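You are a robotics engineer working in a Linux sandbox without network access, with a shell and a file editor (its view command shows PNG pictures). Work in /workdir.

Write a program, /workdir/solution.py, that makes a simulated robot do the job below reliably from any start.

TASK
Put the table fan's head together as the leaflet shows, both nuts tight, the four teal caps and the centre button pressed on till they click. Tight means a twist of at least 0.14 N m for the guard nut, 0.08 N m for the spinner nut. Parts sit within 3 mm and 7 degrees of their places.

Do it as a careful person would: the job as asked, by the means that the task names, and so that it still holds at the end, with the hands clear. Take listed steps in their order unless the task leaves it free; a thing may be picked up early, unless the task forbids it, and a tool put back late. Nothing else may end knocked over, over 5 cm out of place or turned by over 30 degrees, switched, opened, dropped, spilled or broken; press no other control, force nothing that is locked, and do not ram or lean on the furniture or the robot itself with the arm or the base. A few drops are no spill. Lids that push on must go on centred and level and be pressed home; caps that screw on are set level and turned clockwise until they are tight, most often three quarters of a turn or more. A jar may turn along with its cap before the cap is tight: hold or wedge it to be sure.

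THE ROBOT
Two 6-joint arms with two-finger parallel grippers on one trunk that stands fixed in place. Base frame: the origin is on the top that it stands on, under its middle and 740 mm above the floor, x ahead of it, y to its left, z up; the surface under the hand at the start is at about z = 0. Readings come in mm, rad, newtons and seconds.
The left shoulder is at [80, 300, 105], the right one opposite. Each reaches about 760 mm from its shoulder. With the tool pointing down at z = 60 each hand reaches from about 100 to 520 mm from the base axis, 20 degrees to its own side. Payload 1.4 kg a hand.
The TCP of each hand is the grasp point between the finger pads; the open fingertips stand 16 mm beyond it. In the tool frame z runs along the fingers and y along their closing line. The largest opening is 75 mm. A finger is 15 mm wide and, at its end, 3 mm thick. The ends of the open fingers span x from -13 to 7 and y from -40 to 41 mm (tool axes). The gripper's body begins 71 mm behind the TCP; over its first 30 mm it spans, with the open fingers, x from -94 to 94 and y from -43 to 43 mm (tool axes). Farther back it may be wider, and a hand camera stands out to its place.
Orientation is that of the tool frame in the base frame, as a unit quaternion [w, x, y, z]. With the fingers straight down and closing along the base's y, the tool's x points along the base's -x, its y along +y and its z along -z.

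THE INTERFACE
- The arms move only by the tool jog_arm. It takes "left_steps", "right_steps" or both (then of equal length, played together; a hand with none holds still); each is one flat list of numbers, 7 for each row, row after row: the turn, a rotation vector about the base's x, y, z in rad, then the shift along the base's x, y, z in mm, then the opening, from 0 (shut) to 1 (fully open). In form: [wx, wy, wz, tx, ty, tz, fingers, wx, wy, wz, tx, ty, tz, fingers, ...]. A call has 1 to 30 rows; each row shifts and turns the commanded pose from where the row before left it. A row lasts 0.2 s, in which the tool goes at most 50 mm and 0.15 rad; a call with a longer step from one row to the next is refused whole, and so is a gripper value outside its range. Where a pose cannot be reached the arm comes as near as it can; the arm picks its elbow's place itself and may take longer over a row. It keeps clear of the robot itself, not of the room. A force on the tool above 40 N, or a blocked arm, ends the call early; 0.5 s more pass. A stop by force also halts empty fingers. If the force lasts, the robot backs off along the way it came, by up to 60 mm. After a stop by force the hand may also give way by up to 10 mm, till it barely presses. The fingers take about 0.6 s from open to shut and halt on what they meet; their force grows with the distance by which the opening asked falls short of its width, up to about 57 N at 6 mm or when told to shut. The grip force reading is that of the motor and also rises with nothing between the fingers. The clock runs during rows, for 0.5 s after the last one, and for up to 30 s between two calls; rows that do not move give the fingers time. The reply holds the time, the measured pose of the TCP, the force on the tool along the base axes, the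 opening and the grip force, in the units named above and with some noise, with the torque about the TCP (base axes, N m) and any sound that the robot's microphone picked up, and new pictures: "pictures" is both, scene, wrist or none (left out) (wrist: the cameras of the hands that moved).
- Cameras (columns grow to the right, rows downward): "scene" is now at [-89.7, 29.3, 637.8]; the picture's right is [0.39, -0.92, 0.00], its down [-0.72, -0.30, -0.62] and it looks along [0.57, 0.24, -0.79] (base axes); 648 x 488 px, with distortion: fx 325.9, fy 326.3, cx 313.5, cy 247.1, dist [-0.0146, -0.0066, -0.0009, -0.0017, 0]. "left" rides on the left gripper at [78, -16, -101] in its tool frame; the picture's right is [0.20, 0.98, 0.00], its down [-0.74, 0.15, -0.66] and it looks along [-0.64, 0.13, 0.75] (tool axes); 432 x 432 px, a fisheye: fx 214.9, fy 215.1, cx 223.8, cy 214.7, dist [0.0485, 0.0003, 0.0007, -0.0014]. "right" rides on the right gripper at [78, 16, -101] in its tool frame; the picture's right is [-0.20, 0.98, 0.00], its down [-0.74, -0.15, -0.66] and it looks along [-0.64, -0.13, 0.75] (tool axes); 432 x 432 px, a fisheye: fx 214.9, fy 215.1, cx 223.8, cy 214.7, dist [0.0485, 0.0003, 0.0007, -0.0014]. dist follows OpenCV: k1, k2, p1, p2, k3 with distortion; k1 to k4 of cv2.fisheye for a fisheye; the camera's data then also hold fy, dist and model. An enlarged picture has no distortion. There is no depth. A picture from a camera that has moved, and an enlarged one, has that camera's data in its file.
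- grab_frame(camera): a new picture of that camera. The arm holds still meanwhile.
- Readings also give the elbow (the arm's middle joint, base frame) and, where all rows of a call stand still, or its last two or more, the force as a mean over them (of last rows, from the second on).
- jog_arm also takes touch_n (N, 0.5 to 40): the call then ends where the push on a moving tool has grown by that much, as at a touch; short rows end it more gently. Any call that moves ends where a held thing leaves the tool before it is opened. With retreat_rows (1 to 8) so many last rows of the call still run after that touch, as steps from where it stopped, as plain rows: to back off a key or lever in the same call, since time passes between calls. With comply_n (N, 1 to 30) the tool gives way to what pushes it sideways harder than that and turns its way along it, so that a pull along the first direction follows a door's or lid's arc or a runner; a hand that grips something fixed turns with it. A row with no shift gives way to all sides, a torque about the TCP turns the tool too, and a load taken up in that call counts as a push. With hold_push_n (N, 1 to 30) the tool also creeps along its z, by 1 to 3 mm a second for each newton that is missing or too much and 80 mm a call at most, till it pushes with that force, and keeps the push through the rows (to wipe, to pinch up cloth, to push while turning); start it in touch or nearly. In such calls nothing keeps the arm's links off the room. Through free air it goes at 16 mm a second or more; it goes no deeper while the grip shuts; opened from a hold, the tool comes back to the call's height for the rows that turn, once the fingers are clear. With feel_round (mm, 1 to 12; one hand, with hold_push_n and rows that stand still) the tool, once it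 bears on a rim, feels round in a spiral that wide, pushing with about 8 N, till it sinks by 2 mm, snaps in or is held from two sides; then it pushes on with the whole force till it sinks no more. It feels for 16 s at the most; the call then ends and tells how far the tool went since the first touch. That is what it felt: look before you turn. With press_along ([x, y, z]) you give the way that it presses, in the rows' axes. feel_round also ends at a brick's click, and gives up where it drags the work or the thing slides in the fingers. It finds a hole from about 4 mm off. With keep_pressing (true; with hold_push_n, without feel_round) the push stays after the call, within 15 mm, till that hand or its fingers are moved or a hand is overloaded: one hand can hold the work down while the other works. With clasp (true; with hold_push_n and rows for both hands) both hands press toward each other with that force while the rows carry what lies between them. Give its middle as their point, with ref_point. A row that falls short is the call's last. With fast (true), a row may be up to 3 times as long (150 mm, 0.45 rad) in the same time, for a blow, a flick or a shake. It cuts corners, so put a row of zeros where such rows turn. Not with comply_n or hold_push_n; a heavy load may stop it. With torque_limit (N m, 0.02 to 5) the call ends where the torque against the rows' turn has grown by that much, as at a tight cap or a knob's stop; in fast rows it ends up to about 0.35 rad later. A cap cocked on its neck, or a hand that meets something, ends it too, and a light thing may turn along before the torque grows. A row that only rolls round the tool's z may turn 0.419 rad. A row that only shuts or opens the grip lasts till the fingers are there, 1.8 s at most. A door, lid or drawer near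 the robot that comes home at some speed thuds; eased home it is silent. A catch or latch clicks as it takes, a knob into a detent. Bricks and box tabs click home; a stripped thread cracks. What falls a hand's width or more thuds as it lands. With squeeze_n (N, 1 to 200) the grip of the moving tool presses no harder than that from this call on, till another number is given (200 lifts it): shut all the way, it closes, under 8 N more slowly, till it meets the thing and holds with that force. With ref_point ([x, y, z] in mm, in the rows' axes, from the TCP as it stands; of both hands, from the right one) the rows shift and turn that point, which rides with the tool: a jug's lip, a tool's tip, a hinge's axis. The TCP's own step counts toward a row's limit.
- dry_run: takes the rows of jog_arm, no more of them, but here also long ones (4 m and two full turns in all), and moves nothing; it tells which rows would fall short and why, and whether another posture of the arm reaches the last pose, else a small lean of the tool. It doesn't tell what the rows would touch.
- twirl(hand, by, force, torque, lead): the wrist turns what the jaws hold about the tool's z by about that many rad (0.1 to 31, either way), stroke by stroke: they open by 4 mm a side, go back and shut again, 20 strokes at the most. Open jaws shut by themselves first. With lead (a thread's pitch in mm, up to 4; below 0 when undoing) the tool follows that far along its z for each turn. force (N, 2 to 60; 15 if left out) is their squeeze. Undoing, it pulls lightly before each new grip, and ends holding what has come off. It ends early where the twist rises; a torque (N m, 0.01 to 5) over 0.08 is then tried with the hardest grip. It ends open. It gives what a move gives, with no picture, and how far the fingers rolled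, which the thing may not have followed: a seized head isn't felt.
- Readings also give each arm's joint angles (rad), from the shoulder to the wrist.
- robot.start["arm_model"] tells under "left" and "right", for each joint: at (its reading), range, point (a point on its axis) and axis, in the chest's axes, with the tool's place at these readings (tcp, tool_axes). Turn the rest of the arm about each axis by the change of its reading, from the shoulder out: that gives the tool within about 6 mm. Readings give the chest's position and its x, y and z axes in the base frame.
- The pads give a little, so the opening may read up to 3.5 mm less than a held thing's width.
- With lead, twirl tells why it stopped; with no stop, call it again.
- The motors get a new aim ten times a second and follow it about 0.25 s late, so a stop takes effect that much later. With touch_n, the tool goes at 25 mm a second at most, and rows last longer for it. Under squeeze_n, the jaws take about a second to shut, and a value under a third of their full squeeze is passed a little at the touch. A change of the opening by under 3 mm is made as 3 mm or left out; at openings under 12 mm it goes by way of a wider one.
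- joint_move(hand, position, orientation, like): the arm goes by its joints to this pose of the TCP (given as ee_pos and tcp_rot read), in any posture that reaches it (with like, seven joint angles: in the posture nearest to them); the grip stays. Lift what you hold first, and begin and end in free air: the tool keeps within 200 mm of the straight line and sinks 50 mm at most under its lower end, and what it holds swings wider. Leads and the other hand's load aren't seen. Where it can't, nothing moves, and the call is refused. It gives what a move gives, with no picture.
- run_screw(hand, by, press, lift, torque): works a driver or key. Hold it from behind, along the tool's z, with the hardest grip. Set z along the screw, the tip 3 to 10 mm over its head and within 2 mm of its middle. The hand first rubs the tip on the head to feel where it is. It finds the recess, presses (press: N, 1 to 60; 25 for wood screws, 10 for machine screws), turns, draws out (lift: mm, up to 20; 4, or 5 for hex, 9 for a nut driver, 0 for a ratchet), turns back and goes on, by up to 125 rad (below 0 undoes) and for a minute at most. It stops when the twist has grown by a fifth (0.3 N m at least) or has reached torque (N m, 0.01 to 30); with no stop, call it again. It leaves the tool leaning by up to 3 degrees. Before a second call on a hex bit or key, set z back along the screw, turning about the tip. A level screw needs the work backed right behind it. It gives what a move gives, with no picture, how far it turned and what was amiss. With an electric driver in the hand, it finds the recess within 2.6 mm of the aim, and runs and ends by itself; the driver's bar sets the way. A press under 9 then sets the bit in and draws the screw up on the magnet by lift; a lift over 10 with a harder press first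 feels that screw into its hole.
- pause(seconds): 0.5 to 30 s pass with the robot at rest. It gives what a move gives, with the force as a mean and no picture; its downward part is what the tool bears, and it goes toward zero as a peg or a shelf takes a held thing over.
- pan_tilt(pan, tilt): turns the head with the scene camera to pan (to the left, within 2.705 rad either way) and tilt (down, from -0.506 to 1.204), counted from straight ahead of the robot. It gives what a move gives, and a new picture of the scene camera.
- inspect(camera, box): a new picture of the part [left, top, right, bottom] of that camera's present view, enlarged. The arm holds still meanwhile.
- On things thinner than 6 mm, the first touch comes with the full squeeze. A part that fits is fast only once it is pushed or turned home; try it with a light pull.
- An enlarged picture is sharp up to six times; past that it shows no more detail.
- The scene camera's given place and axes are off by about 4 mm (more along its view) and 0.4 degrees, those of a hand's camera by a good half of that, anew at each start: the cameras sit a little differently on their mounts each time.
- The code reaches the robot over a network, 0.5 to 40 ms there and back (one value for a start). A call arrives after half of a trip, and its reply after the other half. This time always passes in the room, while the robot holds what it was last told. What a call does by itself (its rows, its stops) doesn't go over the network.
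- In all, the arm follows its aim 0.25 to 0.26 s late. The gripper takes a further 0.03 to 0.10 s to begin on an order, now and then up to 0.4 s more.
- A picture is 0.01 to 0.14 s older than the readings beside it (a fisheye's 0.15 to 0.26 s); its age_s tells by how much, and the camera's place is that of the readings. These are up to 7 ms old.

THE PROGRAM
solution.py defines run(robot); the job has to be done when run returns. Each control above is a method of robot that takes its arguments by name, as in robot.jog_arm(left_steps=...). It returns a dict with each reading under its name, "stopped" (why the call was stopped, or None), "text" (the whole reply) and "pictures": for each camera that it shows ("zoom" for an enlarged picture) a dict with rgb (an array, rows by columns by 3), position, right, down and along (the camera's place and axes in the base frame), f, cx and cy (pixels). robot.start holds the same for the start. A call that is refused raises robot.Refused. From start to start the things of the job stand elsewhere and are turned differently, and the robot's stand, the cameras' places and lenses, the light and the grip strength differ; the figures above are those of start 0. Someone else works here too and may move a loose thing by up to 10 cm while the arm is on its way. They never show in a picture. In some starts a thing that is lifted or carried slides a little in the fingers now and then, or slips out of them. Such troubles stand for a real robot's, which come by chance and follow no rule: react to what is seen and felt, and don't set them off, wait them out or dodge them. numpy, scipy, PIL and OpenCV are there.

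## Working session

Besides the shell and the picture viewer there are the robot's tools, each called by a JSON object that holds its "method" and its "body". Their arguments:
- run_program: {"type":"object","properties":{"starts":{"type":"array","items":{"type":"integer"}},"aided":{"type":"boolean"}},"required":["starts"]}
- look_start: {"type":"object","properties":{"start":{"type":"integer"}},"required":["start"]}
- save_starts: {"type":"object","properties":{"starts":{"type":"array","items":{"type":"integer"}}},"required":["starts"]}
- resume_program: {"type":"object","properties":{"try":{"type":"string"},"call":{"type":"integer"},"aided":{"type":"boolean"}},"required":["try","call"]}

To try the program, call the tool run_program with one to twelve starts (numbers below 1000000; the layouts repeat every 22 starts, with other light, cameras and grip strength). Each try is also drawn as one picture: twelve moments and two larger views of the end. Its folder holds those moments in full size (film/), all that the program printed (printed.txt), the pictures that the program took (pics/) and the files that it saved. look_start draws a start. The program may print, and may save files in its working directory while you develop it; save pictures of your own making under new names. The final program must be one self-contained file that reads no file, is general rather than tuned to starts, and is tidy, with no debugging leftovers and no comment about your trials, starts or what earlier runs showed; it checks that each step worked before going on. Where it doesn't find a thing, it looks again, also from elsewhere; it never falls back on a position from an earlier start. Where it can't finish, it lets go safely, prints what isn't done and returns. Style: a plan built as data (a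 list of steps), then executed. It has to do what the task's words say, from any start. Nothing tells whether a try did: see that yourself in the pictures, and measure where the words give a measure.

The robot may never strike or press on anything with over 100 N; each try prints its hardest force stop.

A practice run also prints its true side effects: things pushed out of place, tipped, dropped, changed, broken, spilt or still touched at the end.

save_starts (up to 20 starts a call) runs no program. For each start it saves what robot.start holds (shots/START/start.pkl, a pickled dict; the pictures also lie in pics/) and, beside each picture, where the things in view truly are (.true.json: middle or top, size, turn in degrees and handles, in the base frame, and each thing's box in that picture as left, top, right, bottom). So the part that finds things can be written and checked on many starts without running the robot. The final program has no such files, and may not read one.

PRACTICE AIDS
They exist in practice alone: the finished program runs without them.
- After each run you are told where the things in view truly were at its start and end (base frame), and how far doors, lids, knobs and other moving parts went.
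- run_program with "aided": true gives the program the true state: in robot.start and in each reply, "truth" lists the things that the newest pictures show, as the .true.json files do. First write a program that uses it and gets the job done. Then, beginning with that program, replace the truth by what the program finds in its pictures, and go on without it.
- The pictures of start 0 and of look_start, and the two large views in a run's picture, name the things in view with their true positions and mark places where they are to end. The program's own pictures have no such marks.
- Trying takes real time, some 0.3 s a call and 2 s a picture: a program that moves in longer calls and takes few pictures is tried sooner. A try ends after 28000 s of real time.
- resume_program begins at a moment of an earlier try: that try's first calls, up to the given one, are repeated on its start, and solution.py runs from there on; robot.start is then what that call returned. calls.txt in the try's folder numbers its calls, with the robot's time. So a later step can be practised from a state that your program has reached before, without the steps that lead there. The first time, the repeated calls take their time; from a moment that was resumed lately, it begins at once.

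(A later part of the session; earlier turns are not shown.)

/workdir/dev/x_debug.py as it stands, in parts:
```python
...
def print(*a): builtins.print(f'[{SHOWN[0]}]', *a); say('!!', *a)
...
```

View /workdir/runs/055_start20/film.png

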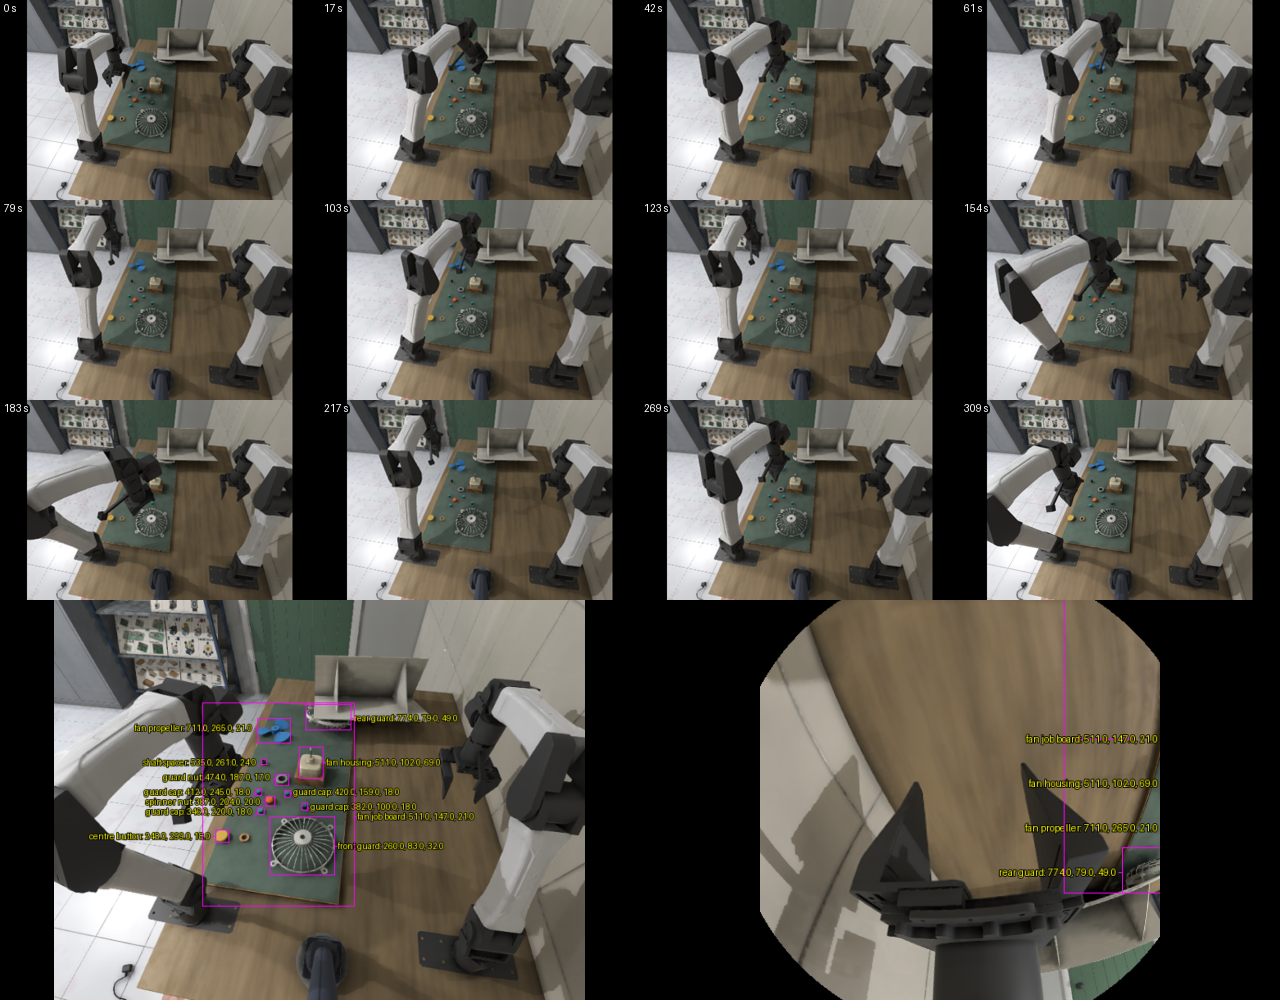

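```bash
cd /workdir; cat dev/a_geom.py dev/d_parts.py dev/g_room.py
```

```text
"""Puts the head of a table fan together with the left arm and its hand camera.

Lengths are in mm and angles in rad; a pose is a 4 x 4 matrix.
"""
import contextlib
import itertools
import math

import cv2
import numpy as np
from scipy.spatial.transform import Rotation

DEG = math.pi / 180
UP = np.array([0.0, 0.0, 1.0])


# ---------------------------------------------------------------- geometry

def skew(v):
    return np.array([[0, -v[2], v[1]], [v[2], 0, -v[0]], [-v[1], v[0], 0]], float)


def turn(v):
    """Rotation matrix of a rotation vector."""
    angle = math.sqrt(v[0] ** 2 + v[1] ** 2 + v[2] ** 2)
    if angle < 1e-12:
        return np.eye(3)
    k = skew(v) / angle
    return np.eye(3) + math.sin(angle) * k + (1 - math.cos(angle)) * k @ k


def turn_of(rot):
    """Rotation vector of a rotation matrix."""
    v = np.array([rot[2, 1] - rot[1, 2], rot[0, 2] - rot[2, 0], rot[1, 0] - rot[0, 1]]) / 2
    sin, cos = np.linalg.norm(v), (rot[0, 0] + rot[1, 1] + rot[2, 2] - 1) / 2
    if cos < -0.9:
        return Rotation.from_matrix(rot[:3, :3]).as_rotvec()
    return v if sin < 1e-9 else v * math.atan2(sin, cos) / sin


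def pose(place=(0, 0, 0), rot=None):
    out = np.eye(4)
    out[:3, 3] = place
    if rot is not None:
        out[:3, :3] = rot
    return out


def upright(place, yaw=0.0):
    return pose(place, turn([0, 0, yaw]))


def inverse(t):
    return pose(-t[:3, :3].T @ t[:3, 3], t[:3, :3].T)


def carry(t, points):
    return np.asarray(points, float) @ t[:3, :3].T + t[:3, 3]


def nudged(t, step):
    """The pose shifted by step[:3] and turned about its own origin by step[3:], in outer axes."""
    return pose(t[:3, 3] + step[:3], turn(step[3:]) @ t[:3, :3])


def shifted(t, by):
    return pose(t[:3, 3] + by, t[:3, :3])


def gap(a, b):
    """The step that nudges pose b to pose a."""
    return np.r_[a[:3, 3] - b[:3, 3], turn_of(a[:3, :3] @ b[:3, :3].T)]


def yaw_of(t):
    return math.atan2(t[1, 0] - t[0, 1], t[0, 0] + t[1, 1])


def tilt_of(t):
    return math.acos(min(1.0, t[2, 2]))


def wrap(angle, period=2 * math.pi):
    return (angle + period / 2) % period - period / 2


def heading(angle):
    return np.array([math.cos(angle), math.sin(angle), 0.0])


def leaning(azimuth, lean):
    """Tool axes with a level closing line and the fingers leaning from straight down toward the azimuth."""
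    return turn([0, 0, azimuth]) @ turn([0, -lean, 0]) @ np.diag([-1.0, 1.0, -1.0])



def rotation_of(axes):
    """The rotation nearest to the one whose x, y and z axes are listed."""
    return Rotation.from_matrix(np.array(axes, float).T).as_matrix()


# ---------------------------------------------------------------- the parts, each about the middle of its foot

WHITE, BLACK = (1, 1, 1), (-1, -1, -1)
PEG_SHOULDER, REAR_GUARD_FOOT, FRONT_GUARD_FOOT = 8.0, 62.0, 34.0
PIN_CIRCLE = 91.0
PIN_PLACES = [PIN_CIRCLE * heading((k + 0.5) * math.pi / 2) for k in range(4)]
BLADE = np.array([(14.1, -4.9, 3.0), (39.4, -17.5, 1.4), (54.2, -16.5, 2.4), (63.4, -6.4, 4.8), (66.1, 12.7, 8.5),
                  (59.9, 29.9, 12.6), (48.7, 41.0, 15.5), (38.4, 41.7, 16.8), (29.4, 32.2, 15.8), (21.3, 17.8, 13.5),
                  (12.8, 8.6, 11.1)])
WIRES, WIRE = 28, np.array([(80, 10), (77.8, 18), (73.5, 23.3), (68, 27.2), (56, 31.6), (44, 33.1), (22, 33.8)])
BANDS = list(zip((22, 40, 52, 60, 66, 71, 75, 78), (40, 52, 60, 66, 71, 75, 78, 80)))


def dome(radius, hub, depth):
    """How far a guard's wires lie off its rim."""
    return depth * math.sqrt(1 - (max(radius - hub, 0) / (80 - hub)) ** 2)


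def housing_mesh():
    body = square([(0, 0), (32, 0), (32, 59)], 11.7, 4) + square([(29.5, 62), (0, 62)], 11.5, 4)
    return Mesh(body, square([(12, 62), (12, 64.5), (0, 64.5)]), lathe([(10, 64.5), (10, 77), (0, 77)]),
                lathe([(3, 77), (3, 114), (2, 115), (0, 115)], 16), square([(44.5, 0), (44.5, 30), (32.3, 30), (32.3, 0)]))


def rim(foot, top):
    return lathe([(79, foot), (81, foot), (81, top), (79, top), (79, foot)], 32)


def posts(shoulder):
    return [lathe([(0, 31), (8, 31), (8, shoulder), (3, shoulder), (3, 47), (2, 48), (0, 48)], 16, at) for at in PIN_PLACES]


def hub(foot):
    return lathe([(r, foot + z) for r, z in ((6.2, 0), (22, 0), (22, 8), (21, 9), (7.2, 9), (6.2, 8), (6.2, 0))])


def wires(foot, half=0.75):
    """The front guard's wires, as square bars."""
    along = np.gradient(WIRE, axis=0)
    across = half * along[:, ::-1] * [1, -1] / np.linalg.norm(along, axis=1, keepdims=True)
    bar = [[(r + out * dr, side * half, foot + z + out * dz) for out, side in ((1, -1), (1, 1), (-1, 1), (-1, -1))]
           for (r, z), (dr, dz) in zip(WIRE, across)]
    return [[carry(upright((0, 0, 0), (k + 0.5) * 2 * math.pi / WIRES), ring) for ring in bar] for k in range(WIRES)]


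def rear_guard_mesh():
    plate = lathe([(27, 0), (27, 3)])
    hole = [np.c_[12.4 * ring[:, :2] / np.abs(ring[:, :2]).max(1, keepdims=True), ring[:, 2]] for ring in plate]
    return Mesh(rim(24, 34), [hole[0], *plate, hole[1], hole[0]], *posts(34), tone=WHITE)


def front_guard_mesh():
    eyes = [lathe([(3.4, 0), (8, 0), (8, 3), (3.4, 3), (3.4, 0)], 16, at) for at in PIN_PLACES]
    return Mesh(rim(0, 10), hub(33), *eyes, tone=WHITE)


def propeller_mesh():
    middle, thick = np.tile(BLADE.mean(0), (len(BLADE), 1)), 1.6 * UP
    blades = [[carry(upright((0, 0, 0), k * 120 * DEG), ring) for ring in (middle - thick, BLADE - thick, BLADE, middle)]
              for k in range(3)]
    return Mesh(lathe([(3.2, 0), (15, 0), (15, 19.2), (14.2, 20), (3.2, 20), (3.2, 0)]), *blades, tone=(-1, 0, 1))


def finger_mesh(width):
    """Both fingers in the tool's frame, from sections (z, least and greatest x, inner and outer y)."""
    sections = [(-58, -95, 8.7, 2.9, 2.9), (-58, -95, 8.7, 2.9, 25), (-28, -40.6, 8.2, 1.4, 13.2), (-12.8, -27.5, 8, 0, 7.2),
                (15, -5.4, 7.5, 0, 2.8), (16, -4, 6.7, 0.1, 2.3), (16, 0, 0, 1, 1)]
    rings = np.array([[(x0, y0, z), (x1, y0, z), (x1, y1, z), (x0, y1, z)] for z, x0, x1, y0, y1 in sections]) + [0, width / 2, 0]
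    return Mesh(rings, rings[:, ::-1] * [1, -1, 1], tone=BLACK)


class Kind:
    """A sort of part. Its bulk is a list of upright rings (x, y, inner and outer radius, foot, top); it looks alike
    again after a turn by period; a guard's wires run along wire (radius, height)."""

    def __init__(self, name, mesh, bulk, period=None, wire=()):
        self.name, self.mesh, self.bulk, self.period, self.wire = name, mesh, np.array(bulk, float), period, wire
        self.height = self.bulk[:, 5].max()
        self.radius = (np.hypot(*self.bulk[:, :2].T) + self.bulk[:, 3]).max()


HOUSING = Kind("housing", housing_mesh(),
               [(0, 0, 0, 45, 0, 30), *[(x, y, 0, 15, 0, 30) for x in (-33, 33) for y in (-33, 33)], (0, 0, 0, 41, 0, 62),
                (0, 0, 0, 10, 0, 77), (0, 0, 0, 3, 0, 115)], 90 * DEG)
REAR_GUARD = Kind("rear guard", rear_guard_mesh(),
                  [(0, 0, 0, 27, 0, 3), *[(0, 0, inner, outer, 23 - dome(inner, 27, 22), 25 - dome(outer, 27, 22)) for inner, outer in BANDS],
                   (0, 0, 79, 81, 24, 34), *[(*at[:2], 0, 8, 30, 34) for at in PIN_PLACES],
                   *[(*at[:2], 0, 3, 34, 48) for at in PIN_PLACES]], 90 * DEG,
                  [(radius, 24 - dome(radius, 27, 22)) for radius in range(36, 77, 4)])
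FRONT_GUARD = Kind("front guard", front_guard_mesh(),
                   [(0, 0, 0, 22, 33, 42), *[(0, 0, 0, outer, 0, 11 + dome((inner + outer) / 2, 22, 26)) for inner, outer in BANDS],
                    (0, 0, 0, 81, 0, 10), *[(*at[:2], 0, 8, 0, 3) for at in PIN_PLACES]], 90 * DEG,
                   [(radius, 10 + dome(radius, 22, 26)) for radius in range(32, 77, 4)])
CAGE = Kind("cage", Mesh(rim(24, 44), hub(67), *posts(37), *wires(FRONT_GUARD_FOOT), tone=WHITE),
            np.vstack([REAR_GUARD.bulk, FRONT_GUARD.bulk + np.array([0, 0, 0, 0, 1, 1]) * FRONT_GUARD_FOOT]), 90 * DEG)
PROPELLER = Kind("propeller", propeller_mesh(),
                 [(0, 0, 0, 15, 0, 20), *[(*carry(upright((0, 0, 0), k * 120 * DEG), (x, y, 0))[:2], 0, r, 0, top)
                                         for k in range(3) for x, y, r, top in ((45, 25, 18, 17), (48, 0, 19, 10), (22, 5, 11, 13))]],
                 120 * DEG)
GUARD_NUT = Kind("guard nut", Mesh(lobed([(10.6, 0, 0), (19.1, 1.4, 0), (20, 1.4, 0.9), (20, 1.4, 11.1), (19.1, 1.4, 12), (10.6, 0, 12), (10.6, 0, 0)]),
                                   tone=(1, 0.3, 1)), [(0, 0, 10, 20, 0, 12)], 36 * DEG)
SPINNER_NUT = Kind("spinner nut", Mesh(lobed([(0, 0, 12), (3.2, 0, 12), (3.2, 0, 0.9), (4.1, 0, 0), (13, 1, 0), (13, 1, 8.8), (12.4, 0, 8.81), (12.4, 0, 12.9), (8.4, 0, 17), (0, 0, 17)]),
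                                       tone=(1, 0, -1)), [(0, 0, 0, 13, 0, 17)], 36 * DEG)
SPACER = Kind("spacer", Mesh(lathe([(3.3, 0), (7.5, 0), (7.5, 10), (4.1, 10), (3.3, 9.2), (3.3, 0)]), tone=BLACK), [(0, 0, 0, 7.5, 0, 10)])
CAP = Kind("cap", Mesh(lathe([(0, 11), (3, 11), (3, 1), (4, 0), (7.5, 0), (7.5, 13), (6.5, 14), (0, 14)]), tone=(-1, 0.5, 0.5)), [(0, 0, 0, 7.5, 0, 14)])
BUTTON = Kind("button", Mesh(lathe([(0, 0), (5, 0), (6, 1), (6, 5.4), (17, 5.4), (17, 12), (15, 14), (0, 14)], 32), tone=(1, 0.5, -1)),
              [(0, 0, 0, 17, 0, 14)])
STAND = Kind("ring stand", Mesh(lathe([(6.5, 0), (13, 0), (13, 8), (6.5, 8), (6.5, 0)]), tone=(1, 0.3, -0.5)), [(0, 0, 0, 13, 0, 8)])
PEG = Kind("peg", Mesh(lathe([(0, 0), (6, 0), (6, 8), (0, 8)])), [(0, 0, 0, 6, 0, 8), (0, 0, 0, 3, 0, 16)])


# ---------------------------------------------------------------- room for the hand

BOARD = 11.0
TIP, PAD = np.array([7.5, 0.0, 16.0]), np.array([1.5, 0.0, 13.5])
OWN_SIDE = -60.0
OTHER_SIDE = np.array([(x, OWN_SIDE - 130, 0, 130, 0, 300) for x in range(380, 800, 50)], float)
SHOULDER = np.array([(60, 300, 0, 58, 0, 150)], float)


class Part:
    """A thing and where it was last seen; once it sits on a host, it goes along with that."""

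    def __init__(self, kind, local, host=None):
        self.kind, self.local, self.host, self.fallen = kind, local, host, False

    @property
    def at(self):
        return self.host.at @ self.local if self.host else self.local

    @at.setter
    def at(self, there):
        self.local, self.host = there, None

    @property
    def tipped(self):
        return tilt_of(self.at) > 10 * DEG

    @property
    def place(self):
        return self.at[:3, 3]

    @property
    def screen(self):
        return self.kind.mesh, self.at

    @property
    def ball(self):
        return carry(self.at, UP * self.kind.height / 2), math.hypot(self.kind.radius, self.kind.height / 2)

    def rings(self):
        if self.tipped:
            points, middle = carry(self.at, self.kind.mesh.points), self.ball[0][:2]
            return np.array([(*middle, 0, np.linalg.norm(points[:, :2] - middle, axis=1).max(), 0, points[:, 2].max())])
        rings = self.kind.bulk.copy()
        feet = carry(self.at, rings[:, [0, 1, 4]])
        rings[:, 5] += feet[:, 2] - rings[:, 4]
        rings[:, [0, 1, 4]] = feet
        return rings


def lying(kind, middle, axes):
    """The pose of a thing with these axes that lies on the board under the point."""
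    at = pose(middle, axes) @ pose(-UP * kind.height / 2)
    return shifted(at, (BOARD - carry(at, kind.mesh.points)[:, 2].min()) * UP)


def rings_of(parts):
    return np.vstack([part.rings() for part in parts] + [OTHER_SIDE, SHOULDER])


def clearance(points, rings, enough=30.0):
    """The least distance from the points to the rings, up to enough; it is below 0 inside them."""
    low, high = points.min(0) - enough, points.max(0) + enough
    rings = rings[(rings[:, :2] + rings[:, 3:4] > low[:2]).all(1) & (rings[:, :2] - rings[:, 3:4] < high[:2]).all(1) & (rings[:, 5] > low[2])]
    points = points[points[:, 2] < rings[:, 5].max(initial=-1e3) + enough]
    if not len(points):
        return enough
    off = np.hypot(points[:, :1] - rings[:, 0], points[:, 1:2] - rings[:, 1])
    beside = np.maximum(np.where(rings[:, 2] > 0, rings[:, 2], -1e3) - off, off - rings[:, 3])
    above = np.maximum(rings[:, 4] - points[:, 2:], points[:, 2:] - rings[:, 5])
    return min(enough, np.where((beside > 0) & (above > 0), np.hypot(beside, above), np.maximum(beside, above)).min())


def strewn(corners, pitch):
    """Points over a quad, at most pitch apart."""
    a, b, c, d = corners
    u, v = (np.linspace(0, 1, 2 + int(max(np.linalg.norm(p), np.linalg.norm(q)) / pitch))
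            for p, q in ((b - a, c - d), (d - a, c - b)))
    u, v = (grid.reshape(-1, 1) for grid in np.meshgrid(u, v))
    return (a * (1 - u) + b * u) * (1 - v) + (d * (1 - u) + c * u) * v


def skin(mesh, pitch):
    points = np.vstack([strewn(corners, pitch) for corners in mesh.points[mesh.quads]])
    return points[np.unique(np.rint(points * 2 / pitch), axis=0, return_index=True)[1]]


def block(low, high):
    (x0, y0, z0), (x1, y1, z1) = low, high
    outline = np.array([(x0, y0), (x1, y0), (x1, y1), (x0, y1)], float)
    middle = np.tile(outline.mean(0), (4, 1))
    return [np.c_[ring, np.full(4, z)] for ring, z in ((middle, z0), (outline, z0), (outline, z1), (middle, z1))]


class HandBulk:
    """Points over the hand, in the tool's frame."""

    def __init__(self):
        camera = [carry(pose((84, -18, -110), turn([0, -42 * DEG, 0])), ring) for ring in block((-13, -14, -13), (13, 14, 13))]
        body = Mesh(block((-95, -45, -95), (10, 45, -62)), lathe([(30, -150), (30, -95)], 12, (-44, 0)),
                    lathe([(0, -215), (45, -215), (45, -150)], 12, (-44, 0)), block((-16, -22, -128), (70, 4, -108)), camera)
        self.body, self.fingers = skin(body, 14.0), skin(finger_mesh(0.02), 7.0)

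    def points(self, opening):
        return np.vstack([self.body, self.fingers + np.sign(self.fingers[:, 1:2]) * [0, opening / 2, 0]])


def gripping(point, azimuth, lean, by=TIP):
    """The tool's pose with the lowest corners of its fingertips, or their pads, to both sides of the point."""
    axes = leaning(azimuth, lean)
    return pose(point - axes @ by, axes)


def stance_of(tool):
    """The azimuth and the lean of a tool."""
    azimuth = math.atan2(-tool[0, 1], tool[1, 1])
    return azimuth, math.atan2(tool[:3, 2] @ heading(azimuth), -tool[2, 2])
```

```bash
cd /workdir; cat dev/h_bench.py dev/h_find.py
```

```text
# ---------------------------------------------------------------- looking and moving among the parts

FREE = 12.0
RESTING = (6, 6, 1.5, 0.01, 0.01, 0.3)
TIPPED = (8, 8, 5, 0.2, 0.2, 0.3)


class Bench:
    """The hand among the parts."""

    def __init__(self, robot):
        self.robot, self.hand, self.bulk = robot, Hand(robot), HandBulk()
        self.arm, self.parts, self.housing = self.hand.arm, [], None
        self.held, self.in_hand, self.came_from = None, None, None

    def others(self, *left_out):
        return [part for part in self.parts if part is not self.held and part not in left_out]

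    def moving_points(self):
        points = self.bulk.points(max(self.hand.opening, self.hand.width))
        if self.held:
            points = np.vstack([points, carry(self.in_hand, skin(self.held.kind.mesh, 9.0))])
        return points

    def room_along(self, path, points, rings):
        """The least clearance of the tool's points, from the rings and the board, on a path of joint readings."""
        least = 30.0
        for start, end in zip(path, path[1:]):
            count = 1 + int(np.abs(end - start) @ [50, 50, 35, 20, 15, 10])
            for k in range(count + 1):
                there = carry(self.arm.true_pose(start + (end - start) * k / count), points)
                least = min(least, clearance(there, rings), there[:, 2].min() - BOARD)
        return least

    def allowed(self, path):
        """Whether the robot agrees to the path of joint readings."""
        shares = np.arange(0, 1, 1 / np.clip(28 // len(path), 1, 4))
        stops = [start + (end - start) * share for start, end in zip(path, path[1:]) for share in shares] + [path[-1]] * 2
        poses = [self.arm.read_pose(joints) for joints in stops]
        try:
            text = self.robot.dry_run(left_steps=self.hand.flat([gap(b, a) for a, b in zip(poses, poses[1:])]))["text"]
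        except self.robot.Refused:
            return False
        return "fall short" not in text

    def raised(self, tool, joints, height):
        """Joint readings with the fingertips at least that high, leaning more or drawn back where need be."""
        tip = carry(tool, TIP)
        if tip[2] >= height:
            return joints
        for more, back in ((0, 0), (5, 0), (10, 0), (15, 10), (10, 30), (20, 30), (10, 60), (25, 60), (15, 100)):
            point = np.r_[tip[:2], height] - back * heading(self.arm.bearing(tip))
            found = self.arm.solve(pose(point, tool[:3, :3] @ turn([0, -more * DEG, 0])) @ pose(-TIP), joints, 0.02)
            if found is not None:
                return found
        return None

    def rise(self, by):
        """Lifts the empty fingers straight up."""
        hand = self.hand
        path = [self.raised(hand.at, hand.joints, hand.tip[2] + by * share) for share in (0.5, 1.0)]
        hand.drive([joints for joints in path if joints is not None], 10.0, after=0)

    def arches(self, ends, points, rings, wanted):
        """Paths up, across and down between the ends, each with how far it falls short of the wanted clearance."""
        for height in (0, 60, 90, 120, 150, 175, 200, 230):
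            up, down = (self.raised(self.arm.true_pose(joints), joints, height) for joints in ends)
            if up is not None and down is not None:
                legs = zip(([ends[0], up], [up, down], [down, ends[1]]), (wanted[0], FREE, wanted[1]))
                yield max((least - self.room_along(leg, points, rings)) / max(1.5, least - 3) for leg, least in legs), [ends[0], up, down, ends[1]]

    def detours(self, ends, points, rings, wanted):
        """Paths between the ends, found by random steps from both; once in the open, they stay there."""
        trees, dice = [[([joints], least)] for joints, least in zip(ends, wanted)], np.random.default_rng(0)
        for count in range(1200):
            tree, other = trees[count % 2], trees[1 - count % 2]
            path, least = max((tree[k] for k in dice.integers(len(tree), size=2)), key=lambda branch: branch[1])
            tool, step = self.arm.true_pose(path[-1]), dice.normal([0, 0, 1, 0, 0]) * dice.choice([0.4, 1.0]) * [30, 30, 25, 0.3, 0.1]
            azimuth, lean = stance_of(tool) + step[3:]
            joints = self.arm.solve(gripping(carry(tool, TIP) + step[:3], azimuth, np.clip(lean, 0, 65 * DEG)), path[-1], 0.02)
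            if joints is not None and self.room_along([path[-1], joints], points, rings) >= least:
                path, least = path + [joints], np.clip(self.room_along([joints, joints], points, rings) - 1, least, FREE)
                tree.append((path, least))
                rest, also = other[dice.integers(len(other))]
                if min(least, also) == FREE and self.room_along([joints, rest[-1]], points, rings) >= FREE:
                    yield self.shortened((path + rest[::-1])[::1 - 2 * (count % 2)], points, rings)

    def shortened(self, path, points, rings):
        """The path without those corners that can be cut freely."""
        short = path[:1]
        for corner, beyond in zip(path[1:], path[2:]):
            if self.room_along([short[-1], beyond], points, rings) < FREE:
                short.append(corner)
        return short + path[-1:]

    def travel(self, goal):
        """Takes the hand to the goal over, or else round, whatever stands between."""
        ends = [self.hand.here(), self.arm.solve(goal, self.arm.home, -0.2)]
        if ends[1] is None:
            raise Trouble("a pose is out of reach")
        points, rings = self.moving_points(), rings_of(self.others())
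        rooms = [self.room_along([joints, joints], points, rings) for joints in ends]
        wanted = [min(FREE, room - 0.2 * abs(room) - 0.3) for room in (rooms[0], max(rooms[1], -2.0))]

        def paths():
            arches = []
            for lack, path in self.arches(ends, points, rings, wanted):
                arches.append((-lack, path))
                if lack <= 0:
                    yield path
            say('detour', [round(float(way[0]), 2) for way in arches])
            yield from itertools.islice(self.detours(ends, points, rings, wanted), 5)
            say('tight travel')
            yield from (path for merit, path in best_first(arches) if -1 < merit < 0)

        path = next(filter(self.allowed, paths()), None)
        if path is None:
            raise Trouble("no free way for the hand")
        self.hand.trim(0.5)
        self.hand.drive(path[1:], 12.0 if len(path) > 4 else 22.0 if self.held else 35.0, after=0)
        self.hand.rest()
        self.hand.trim(0.4)

    def screens(self, part):
        """The fingers and the parts that may hide some of this one from the camera."""
        eye, found = (self.hand.at @ self.hand.mount)[:3, 3], [self.hand.fingers()]
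        middle, size = part.ball
        for other in self.parts:
            centre, radius = other.ball
            share = np.clip((centre - eye) @ (middle - eye) / np.sum((middle - eye) ** 2), 0, 1)
            if other is not part and np.linalg.norm(eye + share * (middle - eye) - centre) < radius + share * size:
                found.append(other.screen)
        return found

    def sight(self, part, reach, sigma, guesses=None, level=False, view=None):
        """Fits the part, from the guessed poses, to an enlarged picture of where it is expected."""
        mesh = part.kind.mesh
        view = view or self.hand.zoom(carry(part.at, mesh.points), reach + 2)
        if view is None:
            return Fit(part.at, np.zeros((6, 6)), 0.0, 0), None
        screens, fresh = self.screens(part), not view.edge_maps
        fit = locate(view, mesh, guesses or [part.at], reach, sigma, screens, level)
        if part.kind.wire and part.host is None:
            fit = by_wires(view, part.kind, fit, sigma, screens)
        if fresh or not part.fallen: show(view, [(mesh, fit.at)], part.kind.name, fit, screens)
        return fit, view

    def sight_lying(self, part, reach):
        """Finds a loose part within reach of where it is thought to lie; tells whether it did."""
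        if part.fallen and part.kind.radius < 30:
            return self.sight_fallen(part, max(reach, 8))
        kind, look = part.kind, LOOKS[part.kind]
        standing = not part.tipped and part.place[2] < BOARD + 20
        if not standing:
            fit, _ = self.sight(part, reach, TIPPED)
        else:
            eye, middle = (self.hand.at @ self.hand.mount)[:3, 3], part.ball[0]
            moves = [(middle - eye) * (BOARD + foot - part.place[2]) / (middle - eye)[2] for foot in look.feet]
            guesses = [at for move in moves for at in turned(shifted(part.at, move), kind, 12)]
            fit, view = self.sight(part, reach, RESTING, guesses, level=True)
            if kind.period and view:
                fit, _ = self.sight(part, 1, RESTING, turned(fit.at, kind, 3), level=True, view=view)
            if part.fallen and view and fit.quality < look.trusted:
                guesses = [fit.at @ pose(rot=turn(tilt * DEG * heading(way * DEG))) for tilt in (12, 24) for way in range(0, 360, 45)]
                (fit, _), standing = self.sight(part, 10, TIPPED, guesses, view=view), False
        say(' lying', kind.name, f'{fit.quality:.2f}', fit.count, fit.at[:3, 3], gap(fit.at, part.at) * K6)
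        if fit.quality < look.trusted or fit.count < 25:
            return False
        part.at = upright(fit.at[:3, 3], yaw_of(fit.at)) if standing else fit.at
        return True

    def sight_fallen(self, part, reach, doubt=0.0):
        """Finds a small part that may lie in any way within reach of its place; tells whether it did."""
        kind, middle, view, fits = part.kind, part.ball[0], None, []
        for tilt in (0, 25, 45, 65, 90, 115, 135, 180)[:5 if kind in (SPACER, GUARD_NUT) else None]:
            axes = [turn(heading(way) * tilt * DEG) for way in np.arange(16 if tilt % 180 else 1) * 22.5 * DEG]
            guesses = [at for rot in axes for at in turned(lying(kind, middle, rot), kind, 4)]
            fit, view = self.sight(part, reach, TIPPED, guesses, level=True, view=view)
            fits.append(fit)
        fit = max(fits, key=lambda found: found.count * (found.quality - 0.33) * (1 + 0.08 * found.at[:3, 2] @ part.at[:3, 2]))
        say(' fallen', kind.name, [f'{tilt_of(f.at) / DEG:.0f}:{f.quality:.2f}' for f in fits], fit.count, fit.at[:3, 3])
        if view: show(view, [(kind.mesh, fit.at)], 'fallen ' + kind.name, fit, self.screens(part))
        if fit.quality < LOOKS[kind].trusted + doubt or fit.count < 25 or not LOOKS[kind].has_hue(view, carry(fit.at, kind.mesh.points)):
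            return False
        at = fit.at
        if kind in (SPACER, GUARD_NUT) and at[2, 2] < 0:
            at = at @ pose(kind.height * UP, turn([math.pi, 0, 0]))
        part.at = at if tilt_of(at) > 10 * DEG else upright(at[:3, 3], yaw_of(at))
        return True


def best_first(ways):
    """Those pairs of a merit and a way that have a merit, sorted by it."""
    return sorted((way for way in ways if way[0] is not None), key=lambda way: -way[0])


def turned(at, kind, step):
    """The pose at all turns that look different, so close that the part's rim goes about step mm from one to the next."""
    count = math.ceil(kind.period * kind.radius / step) if kind.period else 1
    return [at @ upright((0, 0, 0), wrap(k / count, 1) * (kind.period or 0)) for k in range(count)]


def deepened(at, eye, shares):
    """The pose at several distances along the line of sight."""
    return [shifted(at, (at[:3, 3] - eye) * share) for share in shares]


# ---------------------------------------------------------------- finding the parts

COUNTS = {REAR_GUARD: 1, FRONT_GUARD: 1, PROPELLER: 1, GUARD_NUT: 1, BUTTON: 1, SPINNER_NUT: 1, CAP: 4, STAND: 1, SPACER: 1}
LOOKOUTS = [(490, -8), (340, -20), (200, -50), (170, -12)]
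SPARE_LOOKOUTS = [(340, 2), (470, -22), (420, -35), (270, -35), (180, -70), (180, 15), (490, 3)]
CALIBRATION_STANCES = [(-110, 100, 165, 0, 25), (-10, 0, 160, 0, 35), (0, 0, 145, 40, 35), (0, 0, 145, -40, 35), (0, 0, 180, 0, 50),
                       (-45, 0, 130, 0, 18), (65, -15, 170, 15, 45), (-75, 40, 100, -30, 25), (-60, -50, 130, 35, 28)]
UNCALIBRATED = (10, 10, 10, 0.1, 0.1, 0.1)
DEPTHS = (0, -0.03, 0.03, -0.06, 0.06)


class Finder(Bench):
    """Finds the parts, and the arm's own errors."""

    def __init__(self, robot):
        super().__init__(robot)
        self.bare = np.zeros(GRID.shape[:2], bool)

    def all_of(self, kind):
        return [part for part in self.parts if part.kind is kind]

    def charts(self, lookouts):
        """A chart from each lookout (distance from the arm's base, bearing in degrees) that the hand can get to."""
        hand = self.hand
        for distance, bearing in lookouts:
            distance = np.clip(distance, 170, 490)
            height, lean = (np.interp(distance, (170, 200, 340, 490), row) for row in ((150, 168, 168, 175), (5, 10, 10, 30)))
            hand.opening = 0.0
            try:
                self.travel(gripping(np.r_[self.arm.pivots[0, :2], height] + distance * heading(bearing * DEG), bearing * DEG, lean * DEG))
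            except Trouble as trouble:
                say('lookout', distance, bearing, trouble)
                continue
            chart = Chart(hand.frame(), carry(hand.at, finger_mesh(hand.width).points).reshape(2, -1, 3))
            show(chart.view, [part.screen for part in self.parts], f'lookout {distance:.0f} {bearing:.0f}')
            yield chart

    def find_housing(self):
        for chart in self.charts([(300, -15)] + LOOKOUTS + SPARE_LOOKOUTS):
            for score, place in chart.spots(HOUSING, 3):
                part = Part(HOUSING, pose(place))
                guesses = [at for start in deepened(part.at, chart.view.eye, DEPTHS) for at in turned(start, HOUSING, 12)]
                fit, _ = self.sight(part, 40, UNCALIBRATED, guesses)
                say('housing', f'{score:.2f} {fit.quality:.2f}', place, fit.at[:3, 3], yaw_of(fit.at) / DEG)
                if fit.quality > LOOKS[HOUSING].trusted:
                    part.at = upright(np.r_[fit.at[:2, 3], BOARD], yaw_of(fit.at))
                    self.housing, self.parts = part, [part]
                    return
        raise Trouble("the housing is not to be seen")

    def find_fingers(self):
        """Corrects the camera's mount by where the fingers show in its pictures; tells whether they did."""
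        hand, mesh, sigma = self.hand, finger_mesh(self.hand.width), (3, 3, 3, 1e-5, 1e-5, 1e-5)
        tips = [carry(hand.at, [(x, side * (hand.width / 2 + 3), z) for x in (-20, 7) for z in (-20, 16)]) for side in (-1, 1)]
        both, *each = [hand.zoom(points) for points in (np.vstack(tips), *tips)]
        fit = locate(both, mesh, deepened(hand.at, both.eye, (0, -0.02, 0.02)), 6, sigma)
        fit = refine(each, mesh, fit.at, hand.at, sigma, reaches=(8, 6, 4, 3))
        for view in each: show(view, [(mesh, fit.at)], "fingers", fit)
        say('fingers', f'{fit.quality:.2f}', gap(fit.at, hand.at)[:3])
        if fit.quality > 0.35:
            hand.mount = inverse(fit.at) @ both.camera
        return fit.quality > 0.35

    def calibrate(self):
        """Learns the arm's errors from the housing, seen in several postures."""
        hand, housing, fingers_found = self.hand, self.housing, False
        out, hand.opening = heading(self.arm.bearing(housing.place)), FULL_OPENING
        for along, beside, height, swing, lean in CALIBRATION_STANCES:
            point = housing.place + along * out + beside * np.cross(UP, out) + height * UP
            try:
                self.travel(gripping(point, self.arm.bearing(point) + swing * DEG, lean * DEG))
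            except Trouble as trouble:
                say('stance', trouble)
                continue
            fingers_found = fingers_found or self.find_fingers()
            learnt = len(self.arm.sightings)
            guesses = deepened(housing.at, (hand.at @ hand.mount)[:3, 3], DEPTHS if learnt < 3 else (0,))
            fit, view = self.sight(housing, 6 if learnt >= 3 else 16 if learnt else 30, UNCALIBRATED, guesses)
            say(' cal', f'{fit.quality:.2f}', gap(fit.at, housing.at) * K6)
            if fit.quality > 0.45:
                self.arm.learn(view.joints, view.read, fit, housing.at)
        if len(self.arm.sightings) < 6 or not fingers_found:
            raise Trouble("too few pictures show the housing and the fingers clearly")
        housing.at = self.arm.anchor() @ housing.at

    def is_taken(self, part):
        """Whether another known thing stands where this one is thought to be."""
        middle = part.ball[0][None]
        for other in self.others(part):
            if {part.kind, other.kind} not in ({BUTTON, STAND}, {SPACER, PEG}):
                rings = other.rings()
                rings = rings[rings[:, 4] < BOARD + 40] * [1, 1, 0, 1, 0, 1] + [0, 0, 0, 0, 0, 30]
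                if clearance(middle, rings) < 0.6 * min(part.kind.radius, 20):
                    return True
        return False

    def recognise(self, part, chart, near=None):
        """Looks for the part in the chart, wherever no other known thing stands; tells whether it was found."""
        spots = chart.spots(part.kind)
        if near is not None:
            spots.append((0.51, np.r_[near[:2], BOARD]))
            spots.sort(key=lambda spot: np.linalg.norm(spot[1] - near) / 400 - spot[0])
        tried = 0
        for score, place in spots:
            part.at = pose(place)
            if tried < 3 and not self.is_taken(part):
                tried += 1
                say('spot', part.kind.name, f'{score:.2f}', place)
                found = self.sight_lying(part, max(14 * part.fallen, 6 + 0.15 * part.kind.radius))
                if not found and score > 0.5 and part.kind in (BUTTON, CAP, SPINNER_NUT) and not part.fallen:
                    found = self.sight_fallen(part, 14, 0.1)
                if found and not self.is_taken(part):
                    return True
        return False

    def missing(self):
        return [kind for kind, count in COUNTS.items() if len(self.all_of(kind)) < count]

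    def survey(self):
        """Finds all the parts, and the bare stretches of the board."""
        for number, chart in enumerate(self.charts(LOOKOUTS + SPARE_LOOKOUTS), 1):
            self.bare |= chart.bare > 0.5
            for kind in self.missing():
                while kind in self.missing() and self.recognise(part := Part(kind, np.eye(4)), chart):
                    self.parts.append(part)
            if number >= len(LOOKOUTS) and set(self.missing()) <= {STAND}:
                return
        raise Trouble("not to be seen: " + ", ".join(kind.name for kind in self.missing() if kind is not STAND))

    def search(self, part):
        """Finds a part again that is not where it was."""
        last = part.at
        distance, bearing = np.linalg.norm((part.place - self.arm.pivots[0])[:2]), self.arm.bearing(part.place) / DEG
        nearby = [(distance - 30, bearing), (distance - 110, bearing + 12), (distance + 30, bearing - 12)]
        for chart in self.charts(nearby + LOOKOUTS + SPARE_LOOKOUTS):
            if self.recognise(part, chart, last[:3, 3]):
                return
            part.at = last
        raise Trouble(f"the {part.kind.name} is not to be seen")
```

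```bash
cd /workdir; cat dev/dv.py; ls runs/055_start20/pics | head -40; ls shots | head -40
```

```text
# usage: dv.py run cols scale numbers...   (a-b ranges allowed; run:number for others)
exec(open('/workdir/dev/tools.py').read())
KN={k.name:k for k in list(globals().values()) if isinstance(k,Kind)}
def rv(run,n):
    d=pickle.load(open(f'/workdir/runs/{run}/dbg/{n:03d}.pkl','rb'))
    v=View(dict(rgb=cv2.imdecode(d['jpg'],1),f=d['focal'][0],fy=d['focal'][1],cx=d['middle'][0],cy=d['middle'][1],model='fisheye' if d['fisheye'] else '',dist=d['fisheye']),d['camera'])
    un=lambda L:[(KN[m].mesh if isinstance(m,str) else finger_mesh(m),a) for m,a in L]
    v.name=f'{run[4:]} {n} '+d['name']; v.items=un(d['items']); v.screens=un(d['screens']); return v
if __name__=='__main__':
    run,cols,k=sys.argv[1],int(sys.argv[2]),float(sys.argv[3]); ims=[]
    for a in sys.argv[4:]:
        if ':' in a: run,a=a.split(':')
        a=[int(x) for x in a.split('-')]
        for n in range(a[0],a[-1]+1):
            v=rv(run,n); ims.append(draw(v,v.items,k*432/max(v.size),v.screens))
    sheet(ims,cols)
000_left.json
000_left.png
000_right.json
000_right.png
000_scene.json
000_scene.png
002_left.json
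002_left.png
006_left.json
006_left.png
007_zoom.json
007_zoom.png
012_zoom.json
012_zoom.png
013_zoom.json
013_zoom.png
014_zoom.json
014_zoom.png
015_zoom.json
015_zoom.png
019_zoom.json
019_zoom.png
024_zoom.json
024_zoom.png
029_zoom.json
029_zoom.png
033_zoom.json
033_zoom.png
038_zoom.json
038_zoom.png
043_zoom.json
043_zoom.png
048_zoom.json
048_zoom.png
052_zoom.json
052_zoom.png
058_left.json
058_left.png
059_zoom.json
059_zoom.png
0
1
10
11
12
13
14
15
16
17
18
19
2
3
4
5
6
7
8
9
```

```bash
cd /workdir; python dev/dv.py 055_start20 3 1.0 13-16 24 56; python -c "
from PIL import Image
im=Image.open('pics/m.png'); print(im.size)"
```

```text
(1296, 864)
```

View /workdir/pics/m.png

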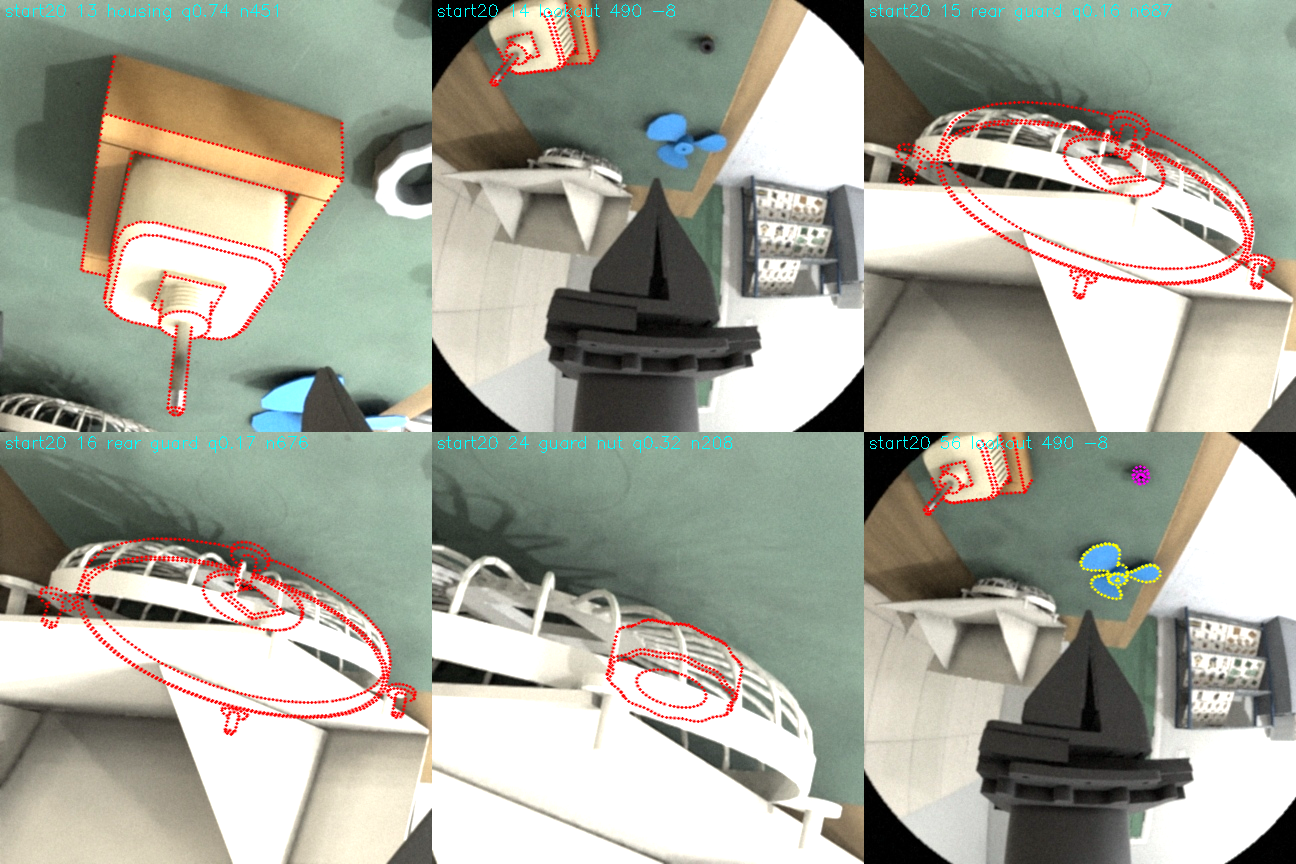

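{"method": "look_start", "body": {"start": 20}}

```text
t: 0.0
left_ee_pos: [397.4, 297.0, 112.4]
left_tcp_rot: [-0.01, 0.001, 1.0, -0.001]
left_force: [0.0, -0.1, 0.7]
left_moment: [0.0, 0.0, 0.01]
left_gripper_width: 75.0
left_gripper_force: 0.1
left_joint angles: [0.007, 0.447, 0.0, 1.33, 1.384, 1.569, 0.005]
left_elbow: [194.1, 299.1, 343.0]
right_ee_pos: [398.2, -296.7, 118.8]
right_tcp_rot: [-0.014, -0.002, 1.0, 0.003]
right_force: [0.4, 0.4, 0.1]
right_moment: [0.01, 0.03, 0.03]
right_gripper_width: 75.0
right_gripper_force: 0.0
right_joint angles: [0.007, 0.461, 0.0, 1.286, 1.422, 1.566, 0.003]
right_elbow: [196.9, -299.0, 342.1]
chest position: [0.1, -0.1, 105.1]
chest axes: [[1.0, 0.0, 0.0], [0.0, 1.0, 0.0], [0.0, 0.0, 1.0]]
head pan, tilt: [0.147, 0.906]
pictures: runs/056_start20/pics/000_scene.png, runs/056_start20/pics/000_right.png, runs/056_start20/pics/000_left.png
```

{"method": "save_starts", "body": {"starts": [20,42,64,21]}}

```text
shots/20: start.pkl, pics/000_scene.true.json, pics/000_right.true.json, pics/000_left.true.json
shots/42: start.pkl, pics/000_scene.true.json, pics/000_right.true.json, pics/000_left.true.json
shots/64: start.pkl, pics/000_scene.true.json, pics/000_right.true.json, pics/000_left.true.json
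shots/21: start.pkl, pics/000_scene.true.json, pics/000_right.true.json, pics/000_left.true.json
```

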